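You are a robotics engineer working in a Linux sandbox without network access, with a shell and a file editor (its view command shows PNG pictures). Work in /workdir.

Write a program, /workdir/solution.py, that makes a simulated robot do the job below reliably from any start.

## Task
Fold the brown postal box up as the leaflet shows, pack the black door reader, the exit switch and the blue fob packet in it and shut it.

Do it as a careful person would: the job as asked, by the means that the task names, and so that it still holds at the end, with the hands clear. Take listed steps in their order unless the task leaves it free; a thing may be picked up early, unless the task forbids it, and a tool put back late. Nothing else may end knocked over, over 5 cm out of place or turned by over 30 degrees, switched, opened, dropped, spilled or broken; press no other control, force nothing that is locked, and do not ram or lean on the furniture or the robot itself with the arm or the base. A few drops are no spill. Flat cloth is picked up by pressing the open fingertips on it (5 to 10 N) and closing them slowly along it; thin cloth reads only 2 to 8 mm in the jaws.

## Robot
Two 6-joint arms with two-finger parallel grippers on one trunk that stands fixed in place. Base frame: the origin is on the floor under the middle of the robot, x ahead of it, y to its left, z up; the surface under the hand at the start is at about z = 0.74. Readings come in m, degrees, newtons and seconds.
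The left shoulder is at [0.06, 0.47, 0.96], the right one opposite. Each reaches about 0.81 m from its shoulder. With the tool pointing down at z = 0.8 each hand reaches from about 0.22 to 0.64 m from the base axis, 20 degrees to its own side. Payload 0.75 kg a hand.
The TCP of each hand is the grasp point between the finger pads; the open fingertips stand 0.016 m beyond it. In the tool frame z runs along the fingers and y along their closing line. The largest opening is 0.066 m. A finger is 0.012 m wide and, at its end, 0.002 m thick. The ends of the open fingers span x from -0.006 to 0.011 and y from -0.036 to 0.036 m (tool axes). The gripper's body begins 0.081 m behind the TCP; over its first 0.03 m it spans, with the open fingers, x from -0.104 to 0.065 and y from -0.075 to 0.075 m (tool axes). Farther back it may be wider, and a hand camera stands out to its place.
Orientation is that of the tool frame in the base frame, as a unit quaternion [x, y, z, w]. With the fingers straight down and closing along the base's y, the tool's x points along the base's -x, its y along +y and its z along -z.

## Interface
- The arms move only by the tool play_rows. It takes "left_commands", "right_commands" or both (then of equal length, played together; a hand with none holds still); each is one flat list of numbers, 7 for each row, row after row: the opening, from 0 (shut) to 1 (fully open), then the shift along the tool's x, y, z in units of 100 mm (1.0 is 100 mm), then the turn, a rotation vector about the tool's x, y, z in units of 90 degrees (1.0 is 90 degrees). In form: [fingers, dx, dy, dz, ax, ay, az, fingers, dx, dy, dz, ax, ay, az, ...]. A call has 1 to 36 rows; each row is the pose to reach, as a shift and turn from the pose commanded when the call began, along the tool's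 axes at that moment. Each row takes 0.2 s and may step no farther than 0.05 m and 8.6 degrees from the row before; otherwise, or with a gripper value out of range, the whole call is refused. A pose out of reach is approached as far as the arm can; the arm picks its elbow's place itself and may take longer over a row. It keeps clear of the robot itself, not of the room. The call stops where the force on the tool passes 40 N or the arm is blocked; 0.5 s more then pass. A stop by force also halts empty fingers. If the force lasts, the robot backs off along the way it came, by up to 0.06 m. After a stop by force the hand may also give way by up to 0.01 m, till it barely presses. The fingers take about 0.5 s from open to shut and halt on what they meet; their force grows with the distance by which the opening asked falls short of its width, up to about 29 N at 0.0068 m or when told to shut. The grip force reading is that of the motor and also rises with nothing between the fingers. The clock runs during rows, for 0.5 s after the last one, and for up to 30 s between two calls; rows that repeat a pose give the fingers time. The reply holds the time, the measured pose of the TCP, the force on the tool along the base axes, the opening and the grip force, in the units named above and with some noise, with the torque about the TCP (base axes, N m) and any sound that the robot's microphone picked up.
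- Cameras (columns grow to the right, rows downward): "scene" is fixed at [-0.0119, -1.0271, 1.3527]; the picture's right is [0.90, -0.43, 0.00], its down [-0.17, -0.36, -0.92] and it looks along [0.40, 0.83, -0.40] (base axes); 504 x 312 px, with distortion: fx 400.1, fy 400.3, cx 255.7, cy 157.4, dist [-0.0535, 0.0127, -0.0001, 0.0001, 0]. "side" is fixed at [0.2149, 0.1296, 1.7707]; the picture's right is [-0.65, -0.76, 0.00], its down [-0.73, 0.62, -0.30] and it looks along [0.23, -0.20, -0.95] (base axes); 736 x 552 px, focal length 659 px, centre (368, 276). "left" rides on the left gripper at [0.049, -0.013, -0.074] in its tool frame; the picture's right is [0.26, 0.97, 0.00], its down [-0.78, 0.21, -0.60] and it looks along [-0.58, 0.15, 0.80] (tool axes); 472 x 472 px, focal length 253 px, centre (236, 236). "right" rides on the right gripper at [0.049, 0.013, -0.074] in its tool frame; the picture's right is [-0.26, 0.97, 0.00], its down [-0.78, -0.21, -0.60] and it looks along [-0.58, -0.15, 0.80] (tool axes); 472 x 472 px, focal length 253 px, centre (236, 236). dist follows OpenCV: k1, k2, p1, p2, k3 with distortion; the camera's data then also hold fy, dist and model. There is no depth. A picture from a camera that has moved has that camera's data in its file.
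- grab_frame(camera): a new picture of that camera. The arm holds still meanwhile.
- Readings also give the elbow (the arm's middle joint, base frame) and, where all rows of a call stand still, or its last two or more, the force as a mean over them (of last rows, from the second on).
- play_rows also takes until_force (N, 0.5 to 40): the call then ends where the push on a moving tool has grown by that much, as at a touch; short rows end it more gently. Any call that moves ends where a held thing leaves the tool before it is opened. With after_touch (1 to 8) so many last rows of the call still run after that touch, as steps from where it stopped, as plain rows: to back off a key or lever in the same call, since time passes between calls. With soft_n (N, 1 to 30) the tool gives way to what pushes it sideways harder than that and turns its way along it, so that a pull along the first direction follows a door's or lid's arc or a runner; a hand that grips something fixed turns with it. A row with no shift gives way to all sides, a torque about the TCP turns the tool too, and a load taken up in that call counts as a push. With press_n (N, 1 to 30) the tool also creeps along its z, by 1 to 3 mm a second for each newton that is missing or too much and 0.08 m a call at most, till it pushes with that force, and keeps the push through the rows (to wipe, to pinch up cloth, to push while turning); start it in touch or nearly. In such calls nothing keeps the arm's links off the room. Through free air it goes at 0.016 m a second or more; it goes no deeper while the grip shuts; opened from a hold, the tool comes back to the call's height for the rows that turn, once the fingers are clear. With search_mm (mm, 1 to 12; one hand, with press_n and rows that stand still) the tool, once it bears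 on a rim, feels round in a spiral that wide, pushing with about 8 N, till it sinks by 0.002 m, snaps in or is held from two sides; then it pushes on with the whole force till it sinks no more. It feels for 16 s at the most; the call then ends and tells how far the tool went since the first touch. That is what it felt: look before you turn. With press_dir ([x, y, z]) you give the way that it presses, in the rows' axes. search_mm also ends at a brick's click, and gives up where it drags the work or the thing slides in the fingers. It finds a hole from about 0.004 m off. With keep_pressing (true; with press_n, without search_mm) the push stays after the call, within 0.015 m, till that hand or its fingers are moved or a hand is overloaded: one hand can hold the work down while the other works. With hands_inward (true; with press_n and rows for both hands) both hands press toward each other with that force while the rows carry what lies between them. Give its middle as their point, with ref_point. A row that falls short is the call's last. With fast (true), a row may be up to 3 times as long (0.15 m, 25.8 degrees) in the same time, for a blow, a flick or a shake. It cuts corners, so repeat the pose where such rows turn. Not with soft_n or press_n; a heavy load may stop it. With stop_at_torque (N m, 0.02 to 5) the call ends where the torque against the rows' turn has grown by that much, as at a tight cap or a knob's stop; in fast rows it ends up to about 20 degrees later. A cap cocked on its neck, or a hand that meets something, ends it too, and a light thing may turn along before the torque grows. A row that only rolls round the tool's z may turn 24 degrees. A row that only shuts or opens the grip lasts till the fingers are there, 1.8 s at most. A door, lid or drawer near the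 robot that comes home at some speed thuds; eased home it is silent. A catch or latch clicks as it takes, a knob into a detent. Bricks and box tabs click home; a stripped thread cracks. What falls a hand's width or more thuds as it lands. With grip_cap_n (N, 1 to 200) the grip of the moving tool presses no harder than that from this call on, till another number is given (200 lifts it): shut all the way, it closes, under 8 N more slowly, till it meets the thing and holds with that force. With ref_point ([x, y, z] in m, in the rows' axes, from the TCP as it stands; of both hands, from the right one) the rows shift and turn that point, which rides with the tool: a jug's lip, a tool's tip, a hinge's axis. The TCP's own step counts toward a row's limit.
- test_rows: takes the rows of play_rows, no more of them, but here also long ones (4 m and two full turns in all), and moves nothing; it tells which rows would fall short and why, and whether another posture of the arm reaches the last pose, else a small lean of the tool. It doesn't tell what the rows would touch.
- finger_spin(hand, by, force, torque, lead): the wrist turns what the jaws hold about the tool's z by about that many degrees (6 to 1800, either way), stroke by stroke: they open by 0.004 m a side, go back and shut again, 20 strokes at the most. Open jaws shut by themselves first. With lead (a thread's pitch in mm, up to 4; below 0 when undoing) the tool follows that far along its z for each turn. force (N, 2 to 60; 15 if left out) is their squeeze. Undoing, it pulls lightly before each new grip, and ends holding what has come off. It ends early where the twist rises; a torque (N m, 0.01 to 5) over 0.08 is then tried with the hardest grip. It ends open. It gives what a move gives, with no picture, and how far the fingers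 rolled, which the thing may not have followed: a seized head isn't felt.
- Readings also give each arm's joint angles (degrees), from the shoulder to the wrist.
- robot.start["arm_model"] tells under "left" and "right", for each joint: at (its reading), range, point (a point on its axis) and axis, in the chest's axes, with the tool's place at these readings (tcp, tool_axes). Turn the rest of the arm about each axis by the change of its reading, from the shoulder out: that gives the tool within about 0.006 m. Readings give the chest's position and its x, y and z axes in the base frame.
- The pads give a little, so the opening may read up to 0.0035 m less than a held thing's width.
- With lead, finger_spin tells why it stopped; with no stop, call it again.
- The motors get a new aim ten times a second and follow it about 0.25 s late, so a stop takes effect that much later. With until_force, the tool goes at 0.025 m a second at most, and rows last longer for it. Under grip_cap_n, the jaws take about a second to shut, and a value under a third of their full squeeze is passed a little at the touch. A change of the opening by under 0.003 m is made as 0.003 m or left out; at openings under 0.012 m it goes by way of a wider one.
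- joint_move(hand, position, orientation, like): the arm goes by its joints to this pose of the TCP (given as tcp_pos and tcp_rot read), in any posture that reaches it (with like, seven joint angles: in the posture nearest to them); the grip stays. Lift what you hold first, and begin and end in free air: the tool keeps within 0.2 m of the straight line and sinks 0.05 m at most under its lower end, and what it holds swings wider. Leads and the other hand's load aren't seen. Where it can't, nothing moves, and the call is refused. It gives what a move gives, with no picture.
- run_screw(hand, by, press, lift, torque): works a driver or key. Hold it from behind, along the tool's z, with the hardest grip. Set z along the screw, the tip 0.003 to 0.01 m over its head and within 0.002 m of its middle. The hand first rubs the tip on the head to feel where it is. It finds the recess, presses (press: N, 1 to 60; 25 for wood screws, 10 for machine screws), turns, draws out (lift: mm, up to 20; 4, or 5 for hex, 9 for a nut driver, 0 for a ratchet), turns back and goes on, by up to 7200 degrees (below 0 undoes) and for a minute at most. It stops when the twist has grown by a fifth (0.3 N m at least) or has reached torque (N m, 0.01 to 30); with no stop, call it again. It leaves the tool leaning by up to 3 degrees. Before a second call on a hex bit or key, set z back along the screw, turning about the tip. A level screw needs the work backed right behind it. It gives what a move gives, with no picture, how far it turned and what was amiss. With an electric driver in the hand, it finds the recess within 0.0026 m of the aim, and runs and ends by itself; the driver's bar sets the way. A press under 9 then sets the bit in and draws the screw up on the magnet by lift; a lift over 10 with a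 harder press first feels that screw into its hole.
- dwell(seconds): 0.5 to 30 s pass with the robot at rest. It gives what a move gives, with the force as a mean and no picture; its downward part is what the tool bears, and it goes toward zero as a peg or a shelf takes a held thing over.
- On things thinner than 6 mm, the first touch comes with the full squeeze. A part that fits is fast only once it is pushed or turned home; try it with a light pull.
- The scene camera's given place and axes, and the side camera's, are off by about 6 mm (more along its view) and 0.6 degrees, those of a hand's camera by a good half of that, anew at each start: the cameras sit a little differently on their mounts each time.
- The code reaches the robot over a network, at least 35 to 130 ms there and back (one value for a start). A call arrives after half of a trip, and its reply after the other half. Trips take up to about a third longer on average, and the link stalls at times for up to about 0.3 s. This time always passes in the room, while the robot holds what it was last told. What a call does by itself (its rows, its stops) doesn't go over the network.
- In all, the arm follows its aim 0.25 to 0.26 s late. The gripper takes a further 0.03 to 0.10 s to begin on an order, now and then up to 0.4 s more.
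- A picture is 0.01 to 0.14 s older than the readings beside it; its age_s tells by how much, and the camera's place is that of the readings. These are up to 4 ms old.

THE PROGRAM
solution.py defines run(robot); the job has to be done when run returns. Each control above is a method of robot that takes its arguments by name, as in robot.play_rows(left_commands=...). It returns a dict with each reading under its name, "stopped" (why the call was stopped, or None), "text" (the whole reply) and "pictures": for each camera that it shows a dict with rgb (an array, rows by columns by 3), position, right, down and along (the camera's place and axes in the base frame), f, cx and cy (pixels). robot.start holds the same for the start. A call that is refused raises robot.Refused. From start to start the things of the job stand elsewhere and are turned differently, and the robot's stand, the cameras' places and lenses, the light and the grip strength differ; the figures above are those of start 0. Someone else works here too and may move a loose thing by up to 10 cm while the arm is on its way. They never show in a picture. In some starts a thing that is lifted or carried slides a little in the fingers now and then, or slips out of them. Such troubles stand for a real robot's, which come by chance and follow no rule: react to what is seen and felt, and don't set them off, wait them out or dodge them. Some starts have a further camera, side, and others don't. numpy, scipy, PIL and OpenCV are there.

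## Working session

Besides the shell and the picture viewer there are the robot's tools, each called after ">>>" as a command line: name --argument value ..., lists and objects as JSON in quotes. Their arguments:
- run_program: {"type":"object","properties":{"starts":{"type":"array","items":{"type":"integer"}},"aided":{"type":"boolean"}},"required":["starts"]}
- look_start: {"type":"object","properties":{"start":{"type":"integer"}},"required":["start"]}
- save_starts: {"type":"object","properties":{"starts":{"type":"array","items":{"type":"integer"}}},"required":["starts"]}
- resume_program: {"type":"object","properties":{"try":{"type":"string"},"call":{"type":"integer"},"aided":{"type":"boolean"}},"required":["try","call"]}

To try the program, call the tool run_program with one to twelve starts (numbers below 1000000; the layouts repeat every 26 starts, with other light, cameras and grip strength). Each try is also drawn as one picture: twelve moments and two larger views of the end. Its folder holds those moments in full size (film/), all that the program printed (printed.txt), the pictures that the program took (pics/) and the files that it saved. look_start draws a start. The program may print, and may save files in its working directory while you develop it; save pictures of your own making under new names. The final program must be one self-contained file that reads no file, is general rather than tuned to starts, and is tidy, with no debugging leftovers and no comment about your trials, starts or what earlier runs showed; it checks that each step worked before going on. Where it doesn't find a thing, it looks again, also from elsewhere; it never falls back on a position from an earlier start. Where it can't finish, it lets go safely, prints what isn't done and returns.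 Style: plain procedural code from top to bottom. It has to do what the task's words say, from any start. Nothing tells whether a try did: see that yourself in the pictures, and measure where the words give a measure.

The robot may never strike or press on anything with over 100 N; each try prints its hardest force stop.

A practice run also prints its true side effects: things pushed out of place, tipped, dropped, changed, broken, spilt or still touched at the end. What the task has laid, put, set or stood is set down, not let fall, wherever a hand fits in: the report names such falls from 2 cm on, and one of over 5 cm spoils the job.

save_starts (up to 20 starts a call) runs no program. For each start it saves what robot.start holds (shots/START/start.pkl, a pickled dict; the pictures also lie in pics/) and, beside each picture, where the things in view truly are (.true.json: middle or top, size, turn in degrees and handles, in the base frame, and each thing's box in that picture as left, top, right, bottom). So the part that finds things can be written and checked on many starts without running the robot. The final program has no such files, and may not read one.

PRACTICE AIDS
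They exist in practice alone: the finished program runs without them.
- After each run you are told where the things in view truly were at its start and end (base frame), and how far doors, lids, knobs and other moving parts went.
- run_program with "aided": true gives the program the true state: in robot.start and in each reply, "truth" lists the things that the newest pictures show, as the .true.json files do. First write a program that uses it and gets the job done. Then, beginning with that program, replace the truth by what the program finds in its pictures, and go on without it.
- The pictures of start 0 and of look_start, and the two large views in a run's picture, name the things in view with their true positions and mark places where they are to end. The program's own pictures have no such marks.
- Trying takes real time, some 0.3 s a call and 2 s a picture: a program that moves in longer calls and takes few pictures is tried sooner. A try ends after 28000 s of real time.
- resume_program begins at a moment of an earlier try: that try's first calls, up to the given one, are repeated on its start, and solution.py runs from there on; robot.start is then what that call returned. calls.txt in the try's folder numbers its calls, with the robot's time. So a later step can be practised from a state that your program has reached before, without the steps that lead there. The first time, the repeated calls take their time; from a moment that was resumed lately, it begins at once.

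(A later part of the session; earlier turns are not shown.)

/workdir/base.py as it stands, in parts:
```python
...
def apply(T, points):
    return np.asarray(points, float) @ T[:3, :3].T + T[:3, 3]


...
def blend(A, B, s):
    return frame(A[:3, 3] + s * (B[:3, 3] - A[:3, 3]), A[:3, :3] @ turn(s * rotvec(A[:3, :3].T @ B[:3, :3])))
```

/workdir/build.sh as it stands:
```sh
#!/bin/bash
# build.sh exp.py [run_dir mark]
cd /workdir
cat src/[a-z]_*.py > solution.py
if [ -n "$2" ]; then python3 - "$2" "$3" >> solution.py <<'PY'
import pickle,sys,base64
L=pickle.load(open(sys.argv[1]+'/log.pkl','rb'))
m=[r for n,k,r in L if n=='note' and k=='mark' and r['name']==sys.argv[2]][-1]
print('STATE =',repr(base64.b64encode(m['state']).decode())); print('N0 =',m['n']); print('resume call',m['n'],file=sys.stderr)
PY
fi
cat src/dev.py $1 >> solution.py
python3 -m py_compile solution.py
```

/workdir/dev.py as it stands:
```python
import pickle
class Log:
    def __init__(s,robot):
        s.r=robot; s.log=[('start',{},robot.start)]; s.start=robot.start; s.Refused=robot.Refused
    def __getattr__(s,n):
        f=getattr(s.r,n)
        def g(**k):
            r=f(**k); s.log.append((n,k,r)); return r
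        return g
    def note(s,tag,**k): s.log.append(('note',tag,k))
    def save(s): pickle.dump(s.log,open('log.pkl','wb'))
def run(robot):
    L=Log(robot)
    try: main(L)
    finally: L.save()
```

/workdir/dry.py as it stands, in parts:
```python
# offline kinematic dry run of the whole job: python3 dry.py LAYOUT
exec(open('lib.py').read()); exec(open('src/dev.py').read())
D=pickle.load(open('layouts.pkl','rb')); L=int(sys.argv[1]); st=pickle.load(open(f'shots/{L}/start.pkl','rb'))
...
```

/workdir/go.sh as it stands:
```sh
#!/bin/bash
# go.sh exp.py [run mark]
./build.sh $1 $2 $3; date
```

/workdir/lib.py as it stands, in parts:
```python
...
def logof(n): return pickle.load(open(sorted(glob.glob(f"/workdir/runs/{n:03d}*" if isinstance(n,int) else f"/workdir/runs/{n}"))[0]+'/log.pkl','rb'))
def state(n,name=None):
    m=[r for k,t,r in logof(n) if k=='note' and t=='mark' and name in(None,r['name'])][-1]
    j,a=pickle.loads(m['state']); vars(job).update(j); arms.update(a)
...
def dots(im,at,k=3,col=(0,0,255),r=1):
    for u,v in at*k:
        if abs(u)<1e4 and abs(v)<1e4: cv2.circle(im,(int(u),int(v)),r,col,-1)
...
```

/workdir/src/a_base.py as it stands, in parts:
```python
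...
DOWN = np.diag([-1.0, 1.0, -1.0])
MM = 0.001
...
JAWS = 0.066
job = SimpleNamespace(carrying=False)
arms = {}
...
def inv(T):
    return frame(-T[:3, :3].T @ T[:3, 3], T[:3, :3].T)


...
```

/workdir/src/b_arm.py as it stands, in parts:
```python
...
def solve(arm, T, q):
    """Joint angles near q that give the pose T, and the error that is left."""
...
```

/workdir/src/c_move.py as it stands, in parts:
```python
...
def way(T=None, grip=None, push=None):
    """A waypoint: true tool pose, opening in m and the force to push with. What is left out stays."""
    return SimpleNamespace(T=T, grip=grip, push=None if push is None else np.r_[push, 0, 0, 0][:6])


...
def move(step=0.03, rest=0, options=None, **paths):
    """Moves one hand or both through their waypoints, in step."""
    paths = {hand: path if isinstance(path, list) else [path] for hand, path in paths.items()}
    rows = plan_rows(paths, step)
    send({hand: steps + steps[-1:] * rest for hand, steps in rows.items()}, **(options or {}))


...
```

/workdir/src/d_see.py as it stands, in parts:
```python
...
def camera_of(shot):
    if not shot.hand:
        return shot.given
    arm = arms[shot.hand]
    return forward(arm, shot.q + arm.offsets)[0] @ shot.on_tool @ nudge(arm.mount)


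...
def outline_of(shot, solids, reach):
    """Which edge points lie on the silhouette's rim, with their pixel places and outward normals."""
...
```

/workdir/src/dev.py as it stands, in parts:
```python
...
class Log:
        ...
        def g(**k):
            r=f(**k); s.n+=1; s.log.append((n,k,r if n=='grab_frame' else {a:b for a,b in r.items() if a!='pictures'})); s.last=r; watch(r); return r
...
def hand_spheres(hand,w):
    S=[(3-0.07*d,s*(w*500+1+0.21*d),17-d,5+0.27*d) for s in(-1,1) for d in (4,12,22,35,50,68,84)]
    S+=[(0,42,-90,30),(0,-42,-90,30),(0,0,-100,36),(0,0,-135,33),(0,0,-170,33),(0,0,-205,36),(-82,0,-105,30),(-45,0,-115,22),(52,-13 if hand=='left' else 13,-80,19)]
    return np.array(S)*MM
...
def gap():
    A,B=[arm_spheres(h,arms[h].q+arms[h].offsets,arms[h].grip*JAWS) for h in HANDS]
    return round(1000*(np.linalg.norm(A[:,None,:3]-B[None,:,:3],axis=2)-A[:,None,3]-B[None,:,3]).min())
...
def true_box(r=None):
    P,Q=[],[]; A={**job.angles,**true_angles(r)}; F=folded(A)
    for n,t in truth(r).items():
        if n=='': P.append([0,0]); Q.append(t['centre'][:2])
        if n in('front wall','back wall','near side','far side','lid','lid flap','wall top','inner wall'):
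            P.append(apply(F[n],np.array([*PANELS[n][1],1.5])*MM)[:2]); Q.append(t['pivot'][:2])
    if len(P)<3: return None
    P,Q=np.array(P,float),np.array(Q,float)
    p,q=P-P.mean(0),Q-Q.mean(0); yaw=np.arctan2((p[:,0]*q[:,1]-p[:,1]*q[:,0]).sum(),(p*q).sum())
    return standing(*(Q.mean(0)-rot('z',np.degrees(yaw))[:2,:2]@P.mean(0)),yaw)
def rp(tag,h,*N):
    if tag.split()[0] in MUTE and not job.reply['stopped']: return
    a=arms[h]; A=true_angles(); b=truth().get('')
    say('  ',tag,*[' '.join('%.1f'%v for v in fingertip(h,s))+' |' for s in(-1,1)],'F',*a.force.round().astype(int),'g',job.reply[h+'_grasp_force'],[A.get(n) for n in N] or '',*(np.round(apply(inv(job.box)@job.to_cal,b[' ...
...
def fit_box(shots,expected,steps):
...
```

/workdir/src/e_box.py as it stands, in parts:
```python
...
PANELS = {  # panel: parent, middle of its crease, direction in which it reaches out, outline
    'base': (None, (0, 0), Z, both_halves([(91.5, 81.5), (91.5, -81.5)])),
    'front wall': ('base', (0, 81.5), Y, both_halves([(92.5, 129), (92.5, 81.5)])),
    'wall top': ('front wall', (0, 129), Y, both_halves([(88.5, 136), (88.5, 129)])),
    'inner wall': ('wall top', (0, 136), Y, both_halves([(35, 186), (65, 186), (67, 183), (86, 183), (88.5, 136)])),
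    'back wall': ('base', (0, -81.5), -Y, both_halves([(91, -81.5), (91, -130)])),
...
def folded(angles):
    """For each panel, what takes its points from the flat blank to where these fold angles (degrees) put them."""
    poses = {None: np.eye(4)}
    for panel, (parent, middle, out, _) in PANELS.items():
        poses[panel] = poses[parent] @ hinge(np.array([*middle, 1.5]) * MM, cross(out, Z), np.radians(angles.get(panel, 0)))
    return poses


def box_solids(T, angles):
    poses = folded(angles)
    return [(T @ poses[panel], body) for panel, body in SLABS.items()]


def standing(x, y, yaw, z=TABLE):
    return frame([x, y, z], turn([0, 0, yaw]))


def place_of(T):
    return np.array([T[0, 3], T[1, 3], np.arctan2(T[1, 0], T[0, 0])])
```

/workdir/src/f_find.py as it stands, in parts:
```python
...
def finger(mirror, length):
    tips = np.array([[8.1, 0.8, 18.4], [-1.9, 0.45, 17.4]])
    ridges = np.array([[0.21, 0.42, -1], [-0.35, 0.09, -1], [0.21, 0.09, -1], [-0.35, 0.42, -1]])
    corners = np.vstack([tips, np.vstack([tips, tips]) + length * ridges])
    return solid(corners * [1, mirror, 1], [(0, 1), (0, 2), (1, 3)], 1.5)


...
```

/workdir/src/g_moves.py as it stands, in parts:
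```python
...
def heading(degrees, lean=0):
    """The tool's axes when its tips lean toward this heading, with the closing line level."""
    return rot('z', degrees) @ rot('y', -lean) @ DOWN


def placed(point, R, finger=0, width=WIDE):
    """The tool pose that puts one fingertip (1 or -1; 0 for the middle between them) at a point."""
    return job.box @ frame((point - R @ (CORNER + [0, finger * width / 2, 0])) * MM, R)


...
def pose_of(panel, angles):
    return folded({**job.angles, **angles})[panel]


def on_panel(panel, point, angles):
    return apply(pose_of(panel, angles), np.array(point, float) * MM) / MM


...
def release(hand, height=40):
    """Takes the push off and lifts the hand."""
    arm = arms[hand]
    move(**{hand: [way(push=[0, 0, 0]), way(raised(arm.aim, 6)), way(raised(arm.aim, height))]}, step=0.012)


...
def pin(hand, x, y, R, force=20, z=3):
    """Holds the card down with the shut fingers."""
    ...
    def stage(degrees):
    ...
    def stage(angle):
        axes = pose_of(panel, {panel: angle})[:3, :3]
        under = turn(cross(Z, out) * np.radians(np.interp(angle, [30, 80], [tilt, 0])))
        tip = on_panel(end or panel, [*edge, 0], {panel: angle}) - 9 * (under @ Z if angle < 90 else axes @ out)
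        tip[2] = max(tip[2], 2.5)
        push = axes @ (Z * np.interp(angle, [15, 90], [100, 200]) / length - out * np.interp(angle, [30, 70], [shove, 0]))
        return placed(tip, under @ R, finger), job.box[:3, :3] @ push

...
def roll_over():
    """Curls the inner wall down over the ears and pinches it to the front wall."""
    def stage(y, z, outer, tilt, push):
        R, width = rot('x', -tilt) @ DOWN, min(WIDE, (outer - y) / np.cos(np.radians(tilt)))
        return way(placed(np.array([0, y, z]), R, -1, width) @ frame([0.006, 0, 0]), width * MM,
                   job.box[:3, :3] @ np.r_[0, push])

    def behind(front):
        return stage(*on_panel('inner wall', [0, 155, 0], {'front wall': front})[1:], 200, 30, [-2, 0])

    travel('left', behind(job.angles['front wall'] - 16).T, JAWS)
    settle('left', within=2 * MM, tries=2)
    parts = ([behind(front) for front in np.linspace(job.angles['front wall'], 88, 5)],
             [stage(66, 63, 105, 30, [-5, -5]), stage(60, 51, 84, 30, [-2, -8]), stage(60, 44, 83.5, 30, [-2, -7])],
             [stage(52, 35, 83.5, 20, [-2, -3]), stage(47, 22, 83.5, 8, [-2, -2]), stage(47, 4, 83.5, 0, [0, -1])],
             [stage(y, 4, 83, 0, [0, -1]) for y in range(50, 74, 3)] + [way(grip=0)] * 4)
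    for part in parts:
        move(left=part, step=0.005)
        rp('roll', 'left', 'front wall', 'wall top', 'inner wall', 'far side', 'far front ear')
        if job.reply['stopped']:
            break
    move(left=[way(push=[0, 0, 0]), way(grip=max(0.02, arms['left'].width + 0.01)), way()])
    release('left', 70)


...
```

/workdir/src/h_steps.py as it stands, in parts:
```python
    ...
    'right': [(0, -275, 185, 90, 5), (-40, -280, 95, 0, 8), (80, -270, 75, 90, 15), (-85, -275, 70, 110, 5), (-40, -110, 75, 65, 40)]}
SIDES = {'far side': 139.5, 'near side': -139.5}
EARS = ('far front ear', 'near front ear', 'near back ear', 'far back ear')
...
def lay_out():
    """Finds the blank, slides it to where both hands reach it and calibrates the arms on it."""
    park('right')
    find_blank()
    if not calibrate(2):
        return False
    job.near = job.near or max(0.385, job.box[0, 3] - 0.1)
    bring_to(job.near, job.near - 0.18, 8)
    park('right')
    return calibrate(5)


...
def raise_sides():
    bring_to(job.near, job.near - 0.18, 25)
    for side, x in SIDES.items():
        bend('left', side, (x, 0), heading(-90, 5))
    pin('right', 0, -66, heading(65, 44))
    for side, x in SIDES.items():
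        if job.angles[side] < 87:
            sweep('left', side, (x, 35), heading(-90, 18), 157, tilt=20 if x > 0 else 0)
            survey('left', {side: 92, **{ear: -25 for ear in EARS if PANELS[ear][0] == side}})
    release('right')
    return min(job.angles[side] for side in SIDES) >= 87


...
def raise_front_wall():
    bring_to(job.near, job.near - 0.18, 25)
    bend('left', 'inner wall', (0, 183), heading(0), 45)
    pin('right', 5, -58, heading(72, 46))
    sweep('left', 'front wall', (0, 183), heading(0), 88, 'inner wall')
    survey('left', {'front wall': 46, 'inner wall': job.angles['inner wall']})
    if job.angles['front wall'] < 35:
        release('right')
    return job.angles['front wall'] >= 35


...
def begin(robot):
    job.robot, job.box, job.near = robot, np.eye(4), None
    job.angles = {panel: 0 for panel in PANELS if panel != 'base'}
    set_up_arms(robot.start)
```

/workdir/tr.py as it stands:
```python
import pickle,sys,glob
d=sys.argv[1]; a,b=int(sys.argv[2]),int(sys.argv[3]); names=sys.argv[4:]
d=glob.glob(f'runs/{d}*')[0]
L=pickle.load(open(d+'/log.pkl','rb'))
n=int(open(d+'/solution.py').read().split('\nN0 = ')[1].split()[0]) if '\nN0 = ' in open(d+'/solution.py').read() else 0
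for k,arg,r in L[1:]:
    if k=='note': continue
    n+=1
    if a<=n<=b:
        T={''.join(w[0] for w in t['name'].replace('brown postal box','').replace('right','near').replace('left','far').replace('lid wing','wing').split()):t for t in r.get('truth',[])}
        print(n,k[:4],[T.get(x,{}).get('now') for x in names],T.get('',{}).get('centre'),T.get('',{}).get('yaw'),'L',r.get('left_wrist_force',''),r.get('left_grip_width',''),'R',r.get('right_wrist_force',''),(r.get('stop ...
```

```bash
cd /workdir
cat >> lib.py <<'E'
def notes(n,tag): return [r for k,t,r in logof(n) if k=='note' and t==tag]
def unpack(r):
    j,a=pickle.loads(r['state']); vars(job).update(j); arms.update(a); out=[]
    for d in r.get('shots') or [r['shot']]:
        s=SimpleNamespace(**d); s.rgb=s.rgb.astype(np.float32); s.light=s.rgb.max(2); out.append(s)
    return out
def pic(s,solids=None,k=1):
    im=cv2.resize((np.nan_to_num(s.rgb[...,::-1])*140).clip(0,255).astype(np.uint8),None,fx=k,fy=k,interpolation=cv2.INTER_CUBIC)
    if solids: dots(im,outline_of(s,solids,2)[1],k)
    return im
def sheet(ims,cols,f='/tmp/a.png'):
    ims=ims+[ims[0]*0]*(-len(ims)%cols); cv2.imwrite(f,np.vstack([np.hstack(ims[i:i+cols]) for i in range(0,len(ims),cols)]))
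E
cat > /tmp/m.py <<'E'
exec(open('lib.py').read())
ims=[]
for n,calls in (('054_start26',(4,)),('054_start31',(114,130,277)),('054_start27',(129,217))):
    for r in notes(n,'fit_box'):
        if r['n'] in calls:
            S=unpack(r); T,A,ok=fit_box(S,r['expected'],r['steps']); print(n,r['n'],ok,job.quality,place_of(T))
            ims.append(pic(S[0],box_solids(inv(camera_of(S[0]))@T,A)))
sheet(ims,3)
E
python3 /tmp/m.py; python3 tr.py 043_start0 185 200 fw wt iw fs; cat runs/043_start0/out.txt | tail -8
```

```text
054_start26 4 False (270, np.float64(0.04800533689126084)) [0.5  0.2  0.03]
054_start31 114 True (162, np.float64(0.027674205092653312)) [0.38 0.2  0.03]
054_start31 130 True (143, np.float64(0.026463303350280278)) [0.38 0.2  0.02]
054_start31 277 False (118, np.float64(0.04552143162291736)) [ 0.4   0.2  -0.14]
054_start27 129 True (159, np.float64(0.02802321638709935)) [0.39 0.2  0.  ]
054_start27 217 False (88, np.float64(0.058631242175545974)) [ 0.39  0.21 -0.03]
186 play [46.3, 1.4, 20.4, 88.8] [0.384, 0.235, 0.741] -180.0 L [1.6, -0.3, 1.4] 0.0656 R [0.3, 1.4, 5.2] 
187 play [46.3, 1.4, 20.4, 88.8] [0.384, 0.235, 0.741] -180.0 L [-1.6, 0.5, 1.3] 0.0656 R [-0.5, 0.9, 4.2] 
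188 play [46.3, 1.4, 20.4, 88.8] [0.384, 0.235, 0.741] -180.0 L [-1.2, 0.7, -1.9] 0.0656 R [0.5, -0.5, 3.5] 
189 play [90.6, 65.5, 39.0, 88.8] [0.384, 0.234, 0.741] -180.0 L [-1.1, 2.7, 7.5] 0.0282 R [0.0, -0.4, 4.8] 
190 play [90.5, 85.7, 33.8, 89.1] [0.384, 0.233, 0.741] -179.0 L [-2.5, 1.9, 7.4] 0.0275 R [-0.2, -0.9, 4.9] 
191 play [90.3, 97.4, 46.6, 90.0] [0.384, 0.233, 0.741] -179.0 L [-1.8, 1.0, 3.3] 0.0363 R [0.0, 0.2, 5.4] 
192 play [90.1, 97.3, 57.9, 90.0] [0.384, 0.233, 0.741] -179.0 L [1.7, -1.7, -0.7] 0.0286 R [0.4, -0.1, 3.9] 
193 play [88.7, 91.0, 70.3, 90.0] [0.385, 0.233, 0.741] -180.0 L [1.4, -3.4, 0.0] 0.0238 R [1.0, 1.2, 3.1] 
194 play [88.8, 78.2, 89.9, 90.0] [0.385, 0.233, 0.741] -180.0 L [1.0, -1.1, -0.8] 0.0183 R [1.0, 1.2, 3.4] 
195 play [89.8, 69.7, 108.6, 90.0] [0.385, 0.233, 0.741] -180.0 L [0.1, 0.4, -1.7] 0.0132 R [-2.0, -2.9, 1.9] stopped in row 1 (left hand): the held thing left the tool; 
196 play [90.0, 70.7, 109.4, 90.0] [0.385, 0.233, 0.742] -180.0 L [-0.4, -0.9, -0.9] 0.0088 R [2.5, 4.8, 7.7] 
197 play [89.8, 75.5, 104.9, 90.0] [0.385, 0.233, 0.742] -180.0 L [-0.2, -1.0, 0.3] 0.0081 R [3.0, 4.4, 7.8] 
198 play [89.6, 76.2, 102.7, 90.0] [0.385, 0.233, 0.741] -180.0 L [-0.5, -1.0, 0.0] 0.0202 R [3.4, 5.3, 9.2] 
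199 play [89.6, 76.6, 102.4, 90.0] [0.385, 0.233, 0.741] -180.0 L [-0.2, 0.8, -1.2] 0.0202 R [2.7, 3.8, 7.0] 
200 grab [89.6, 76.6, 102.3, 90.0] [0.385, 0.233, 0.741] -180.0 L   R  
[193] close -4.4 58.7 4.4 | -4.3 82.5 4.5 | F 1 -3 0 g 10.6 [88.7, 91.0, 70.3, 90.0, 89.5] 1 -2 1  
[194] close -4.0 63.9 4.5 | -3.9 82.2 4.5 | F 1 -1 -1 g 13.1 [88.8, 78.2, 89.9, 90.0, 89.5] 1 -2 1  
[196] close -3.4 73.5 4.6 | -3.4 82.3 4.6 | F 0 -1 -1 g 9.8 [90.0, 70.7, 109.4, 90.0, 89.6] 1 -2 2  
[197] pinched -2.9 73.7 4.5 | -2.8 81.8 4.5 | F 0 -1 0 g 28.9 [89.8, 75.5, 104.9, 90.0, 89.6] 1 -2 2  
[197] MARK pinched
[198] open -2.8 67.6 4.6 | -2.7 87.8 4.6 | F 0 -1 0 g 0.1 [89.6, 76.2, 102.7, 90.0, 89.6] 1 -2 1  
[200]  [386.8 234.7   0.3] ns=90 fs=90 nfe=90 ffe=90 nbe=83 fbe=84 fw=90 wt=77 iw=102 t 419.8 gap 58
[200] MARK rolled
```

View /tmp/a.png

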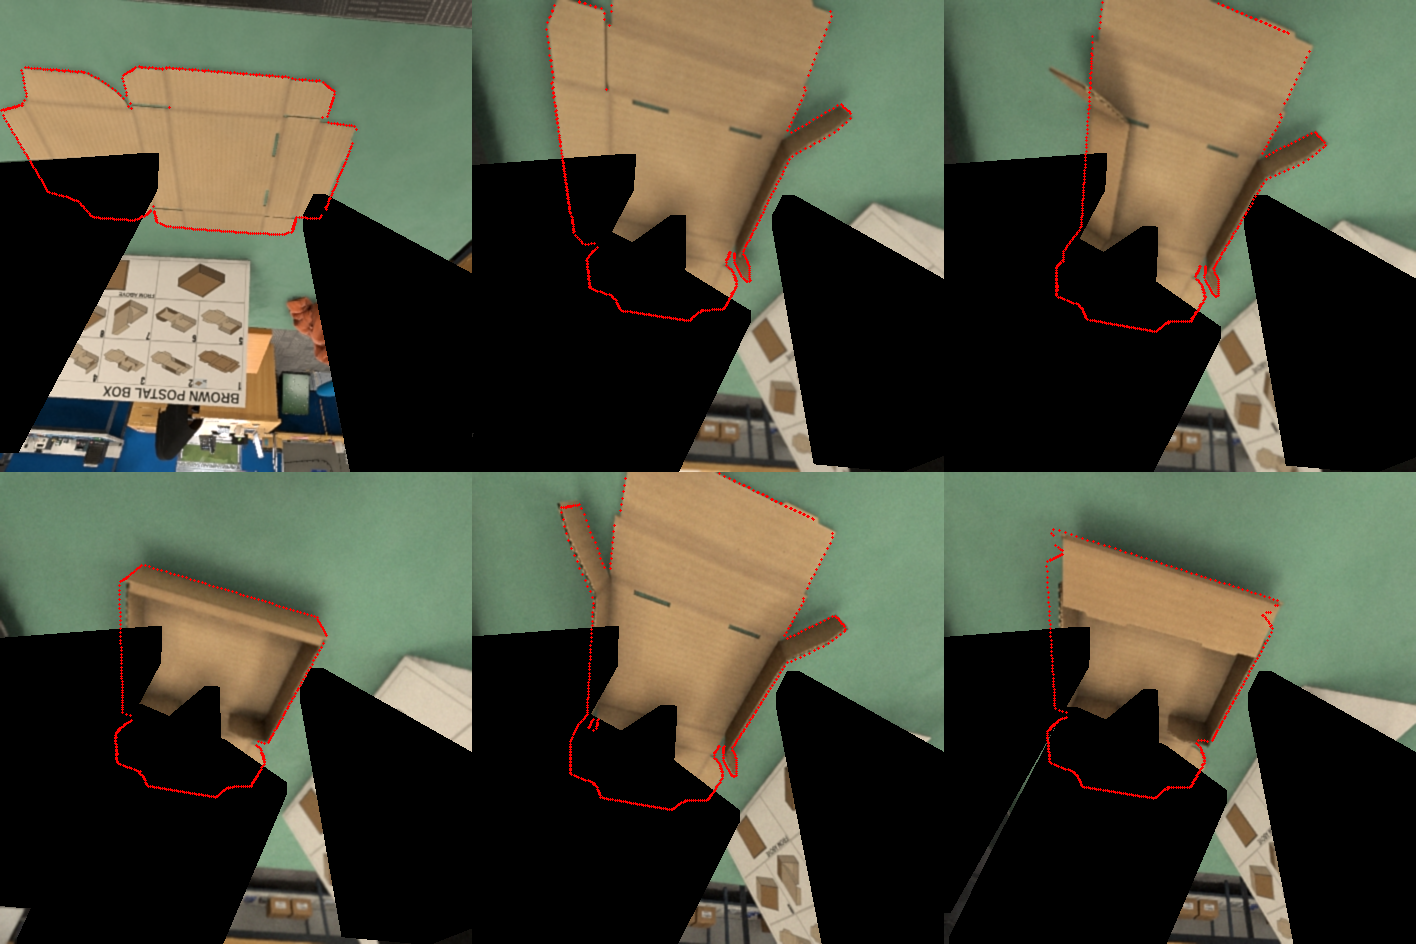

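```bash
cd /workdir; cat > /tmp/m.py <<'E'
exec(open('lib.py').read()); exec(open('src/dev.py').read())
from scipy.spatial import ConvexHull
state('054_start27','s0'); job.box=standing(0.385,0.205,0)
GR={k:np.array([(x,y,1.5) for x in np.arange(-140,141,3) for y in np.arange(-323,187,3) if cv2.pointPolygonTest(np.array(v[3],np.float32),(float(x),float(y)),True)>-1])*MM for k,v in PANELS.items() if 'side' in k or 'back ear' in k}
H=ConvexHull(np.vstack([finger(m,90).corners for m in(1,-1)])).equations
def cloud(s):
    P=[]
    for side,ear in [(a,min(0,-2.1*(a-126))) for a in range(90,163,6)]+[(a,-42) for a in range(90,150,8)]:
        F=folded({s+' side':side,s+' back ear':ear}); P+=[apply(F[k],GR[k]) for k in (s+' side',s+' back ear')]
    return np.vstack(P)
C={s:cloud(s) for s in('near','far')}
def clear(T,s):
    P=apply(inv(T)@job.box,C[s]); d=(P@H[:,:3].T+H[:,3]).max(1).min()
    S=hand_spheres('right',0)[14:]; return round(1000*min(d,(np.linalg.norm(P[:,None]-S[:,:3],axis=2)-S[:,3]).min()))
def sweep_end(x,ang,y=35):
    p='far side' if x>0 else 'near side'; out=PANELS[p][2]; R=heading(-90,18); f=np.sign(R[:,1]@out)
    return placed(on_panel(p,[x,y,0],{p:ang})-9*(pose_of(p,{p:ang})[:3,:3]@out),R,f)
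def put(h,T,w):
    a=arms[h]; q=a.q+a.offsets
    for s in np.linspace(.1,1,10): q,e=solve(a,blend(a.pose,T,s),q)
    a.q=q-a.offsets; a.pose=T; a.grip=w/JAWS; return q
for x,y,az,lean in [(0,-66,65,42),(0,-66,65,44),(0,-74,65,42),(10,-74,65,42),(20,-74,65,42),(25,-70,65,42),(5,-74,80,44),(0,-74,90,45),(10,-74,80,40),(15,-76,70,38),(10,-76,75,36),(10,-76,75,50),(5,-76,85,52)]:
    T=placed(np.array([x,y,3]),heading(az,lean)); q=put('right',T,0); g=[]
    for sx in(139.5,-139.5):
        gg=[]
        for ang in(100,130,157): put('left',sweep_end(sx,ang),JAWS); gg.append(gap())
        g.append(min(gg))
    print(x,y,az,lean,'ear clearance near/far',clear(T,'near'),clear(T,'far'),'shoulder %.0f'%np.degrees(q[1]),'gap far/near',g)
E
python3 /tmp/m.py
```

```text
0 -66 65 42 ear clearance near/far 1 37 shoulder 60 gap far/near [12, 8]
0 -66 65 44 ear clearance near/far -1 38 shoulder 60 gap far/near [17, 12]
0 -74 65 42 ear clearance near/far 4 37 shoulder 59 gap far/near [19, 16]
10 -74 65 42 ear clearance near/far 8 28 shoulder 60 gap far/near [16, 19]
20 -74 65 42 ear clearance near/far 13 19 shoulder 61 gap far/near [14, 23]
25 -70 65 42 ear clearance near/far 15 15 shoulder 63 gap far/near [10, 22]
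5 -74 80 44 ear clearance near/far 18 34 shoulder 61 gap far/near [23, 24]
0 -74 90 45 ear clearance near/far 26 27 shoulder 63 gap far/near [26, 26]
10 -74 80 40 ear clearance near/far 22 29 shoulder 63 gap far/near [11, 16]
15 -76 70 38 ear clearance near/far 18 25 shoulder 62 gap far/near [7, 16]
10 -76 75 36 ear clearance near/far 20 29 shoulder 63 gap far/near [3, 10]
10 -76 75 50 ear clearance near/far 15 31 shoulder 59 gap far/near [39, 40]
5 -76 85 52 ear clearance near/far 23 30 shoulder 61 gap far/near [45, 46]
```

```bash
cd /workdir; python3 - <<'E'
s=open('src/g_moves.py').read()
s=s.replace("stage(47, 4, 83.5, 0, [0, -1])],","stage(47, 7, 83.5, 0, [0, 0])],").replace("[stage(y, 4, 83, 0, [0, -1]) for y in range(50, 74, 3)] + [way(grip=0)] * 4)","[stage(y, 8, 83, 0, [0, 0]) for y in range(50, 74, 3)] + [way(grip=0)] * 4,\n             [way(push=-10 * Z), way()], [way(push=-18 * Z), way()], [way(push=-26 * Z), way()])")
open('src/g_moves.py','w').write(s)
s=open('src/h_steps.py').read()
s=s.replace("pin('right', 0, -66, heading(65, 44))","pin('right', 3, -73, heading(85, 46))").replace("heading(72, 46)","heading(75, 44)")
s=s.replace("    job.near = job.near or max(0.385, job.box[0, 3] - 0.1)\n","").replace("job.near, job.near - 0.18","*FOLDING").replace("job.robot, job.box, job.near = robot, np.eye(4), None","job.robot, job.box = robot, np.eye(4)")
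s=s.replace("SIDES = {","FOLDING = (0.385, 0.205)\nSIDES = {")
open('src/h_steps.py','w').write(s)
E
cat > x1.py <<'E'
def main(robot):
    roll_over(); rp('after','left','front wall','wall top','inner wall')
    pin('left', -5, 76.5, DOWN, 12, 52); rp('seat','left','front wall','wall top','inner wall')
    move(left=way(push=-20 * Z), rest=2); rp('seat','left','front wall','wall top','inner wall')
    release('left'); rp('off','left','front wall','wall top','inner wall')
E
./go.sh x1.py runs/054_start27 s3
```

```text
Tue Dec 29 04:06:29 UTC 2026resume call 206
```

>>> resume_program --try "054_start27" --call 206 --aided true

```text
start 27: the program ran to its end; ended at 495 s after 17 calls; force stops 0; side effects: kitbox is still touched; picture: runs/055_start27/film.png
truly, at the start (base frame, m): brown postal box middle [0.35, 0.15, 0.741], turned -180.0 degrees; black door reader middle [0.336, -0.398, 0.757], turned 177.0 degrees; brown postal box inside top [0.35, 0.148, 0.743], turned -180.0 degrees; exit switch middle [0.34, -0.313, 0.757], turned 177.0 degrees; blue fob packet middle [0.344, -0.23, 0.756], turned 177.0 degrees; brown postal box right back ear middle [0.235, 0.044, 0.741], turned to 0.0 degrees (shut 90.0, open 0.0); brown postal box back wall middle [0.35, 0.044, 0.741], turned to -0.0 degrees (shut 90.0, open 0.0); brown postal box right lid wing middle [0.245, -0.06, 0.741], turned to 0.0 degrees (shut 90.0, open 0.0); brown postal box lid middle [0.35, -0.057, 0.741], turned to 0.0 degrees (shut 90.0, open 0.0); order board middle [0.34, -0.308, 0.744], turned 177.0 degrees; brown postal box right side middle [0.234, 0.15, 0.741], turned to 0.0 degrees (shut 90.0, open 0.0); brown postal box left back ear middle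 [0.465, 0.044, 0.741], turned to 0.0 degrees (shut 90.0, open 0.0); brown postal box left lid wing middle [0.455, -0.06, 0.741], turned to 0.0 degrees (shut 90.0, open 0.0); brown postal box lid flap middle [0.35, -0.153, 0.741], turned to 0.0 degrees (shut 90.0, open 0.0); brown postal box left side middle [0.466, 0.15, 0.741], turned to 0.0 degrees (shut 90.0, open 0.0); brown postal box right front ear middle [0.234, 0.257, 0.741], turned to -0.0 degrees (shut 90.0, open 0.0)
truly, at the end (base frame, m): brown postal box middle [0.403, 0.198, 0.741], turned 178.0 degrees; black door reader middle [0.336, -0.398, 0.757], turned 177.0 degrees; brown postal box inside top [0.403, 0.196, 0.743], turned 178.0 degrees; exit switch middle [0.34, -0.313, 0.757], turned 177.0 degrees; blue fob packet middle [0.344, -0.23, 0.756], turned 177.0 degrees; brown postal box back wall middle [0.4, 0.092, 0.741], turned to 0.0 degrees (shut 90.0, open 0.0); brown postal box wall top middle [0.406, 0.276, 0.789], turned to 94.1 degrees (shut 90.0, open 0.0); brown postal box right back ear middle [0.336, 0.123, 0.765], turned to 91.8 degrees (shut 90.0, open 0.0); brown postal box left back ear middle [0.465, 0.118, 0.765], turned to 91.4 degrees (shut 90.0, open 0.0); brown postal box front wall middle [0.406, 0.28, 0.766], turned to 89.4 degrees (shut 90.0, open 0.0); brown postal box inner wall middle [0.406, 0.272, 0.765], turned to 85.0 degrees (shut 90.0, open 0.0); brown postal box left front ear middle [0.468, 0.274, 0.765], turned to 89.6 degrees (shut 90.0, open 0.0); brown postal box right front ear middle [0.344, 0.278, 0.765], turned to 89.6 degrees (shut 90.0, open 0.0); brown postal box right side middle [0.312, 0.201, 0.766], turned to 90.3 degrees (shut 90.0, open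 0.0); brown postal box left side middle [0.494, 0.195, 0.766], turned to 90.3 degrees (shut 90.0, open 0.0); brown postal box lid middle [0.396, -0.008, 0.741], turned to -0.0 degrees (shut 90.0, open 0.0)
truly, parts that move: brown postal box right back ear turns from 90 (shut) to 0 (open) degrees: 0 at the start, -59 to 155.9 on the way, 91.8 at the end; brown postal box back wall turns from 90 (shut) to 0 (open) degrees: -0 at the start, -1.3 to 0.1 on the way, 0 at the end; brown postal box right lid wing turns from 90 (shut) to 0 (open) degrees: 0 at the start, 0 to 0 on the way, 0 at the end; brown postal box lid turns from 90 (shut) to 0 (open) degrees: 0 at the start, -0.1 to 1 on the way, -0 at the end; brown postal box right side turns from 90 (shut) to 0 (open) degrees: 0 at the start, 0 to 154.8 on the way, 90.3 at the end; brown postal box left back ear turns from 90 (shut) to 0 (open) degrees: 0 at the start, -72.4 to 155.3 on the way, 91.4 at the end; brown postal box left lid wing turns from 90 (shut) to 0 (open) degrees: 0 at the start, 0 to 0 on the way, 0 at the end; brown postal box lid flap turns from 90 (shut) to 0 (open) degrees: 0 at the start, 0 to 0.2 on the way, 0.1 at the end
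```

```bash
cd /workdir; cat $(ls -d runs/* | tail -1)/out.txt | cut -c1-170
```

```text
[209]    roll -5.1 75.9 75.3 | -4.1 132.7 42.4 | F -2 2 1 g 0.0 [86.6, 3.2, 24.8, 84.8, 89.8] 0 -1 1  
[210]    roll -5.2 56.4 45.3 | -5.3 81.1 31.0 | F -1 2 9 g 1.8 [90.7, 69.3, 45.3, 86.8, 94.8] 0 -1 1  
[211]    roll -2.8 45.6 10.4 | -2.4 81.4 10.4 | F -1 1 3 g 2.3 [90.4, 97.2, 47.9, 90.3, 92.3] 0 -1 1  
[212]    roll -2.4 72.0 10.3 | -2.3 80.3 10.3 | F 2 -2 -4 g 31.1 [90.0, 70.8, 109.4, 90.3, 89.6] 0 -1 1  
[213]    roll -2.4 72.0 10.0 | -2.3 80.3 10.0 | F 3 -3 5 g 31.2 [90.0, 71.0, 109.2, 90.3, 89.6] 0 -1 1  
[214]    roll -2.4 71.8 9.8 | -2.3 80.1 9.8 | F 3 -2 16 g 31.2 [89.9, 71.0, 109.1, 90.3, 89.6] 0 -1 1  
[215]    roll -2.4 71.8 9.5 | -2.3 80.1 9.5 | F 3 -2 25 g 32.0 [89.9, 71.6, 108.6, 90.3, 89.6] 0 -1 1  
[217]    after -3.7 69.5 78.4 | -3.6 89.7 78.6 | F 1 0 -1 g 0.1 [89.7, 73.5, 105.3] 0 -1 1  
[220] heard click, click
[221]    seat -5.5 73.8 51.2 | -5.5 73.8 51.2 | F 0 2 14 g 24.4 [89.5, 83.0, 96.1] 0 -1 1  
[222]    seat -5.6 73.7 49.8 | -5.6 73.7 49.8 | F 2 0 24 g 24.2 [89.4, 93.7, 85.4] 0 -1 1  
[223]    off -6.3 74.0 89.7 | -6.3 74.0 89.7 | F 0 -1 -1 g 24.5 [89.4, 94.1, 85.0] 0 -1 1  
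```

```bash
cd /workdir && ls && cat go.sh && wc -l src/*.py
```

```text
__pycache__
aid.py
all.py
an1.py
an2.py
an3.py
an4.py
an5.py
an6.py
an7.py
an8.py
base.py
build.sh
cal.py
clear.py
clear2.py
dev.py
drag.py
dry.py
e1.py
e10.py
e11.py
e12.py
e13.py
e14.py
e15.py
e16.py
e17.py
e18.py
e19.py
e2.py
e20.py
e21.py
e22.py
e23.py
e24.py
e25.py
e26.py
e27.py
e28.py
e29.py
e3.py
e30.py
e31.py
e32.py
e33.py
e4.py
e5.py
e6.py
e7.py
e8.py
e9.py
fit0.py
go.sh
kin0.py
layouts.pkl
lib.py
mv0.py
old
pics
roll2.py
runs
shots
solution.py
span.py
src
srch.py
start0
tr.py
vis.py
x1.py
#!/bin/bash
# go.sh exp.py [run mark]
./build.sh $1 $2 $3; date
   82 src/a_base.py
   49 src/b_arm.py
  152 src/c_move.py
  151 src/d_see.py
  109 src/dev.py
   49 src/e_box.py
  136 src/f_find.py
  353 src/g_moves.py
  244 src/h_steps.py
 1325 total
```

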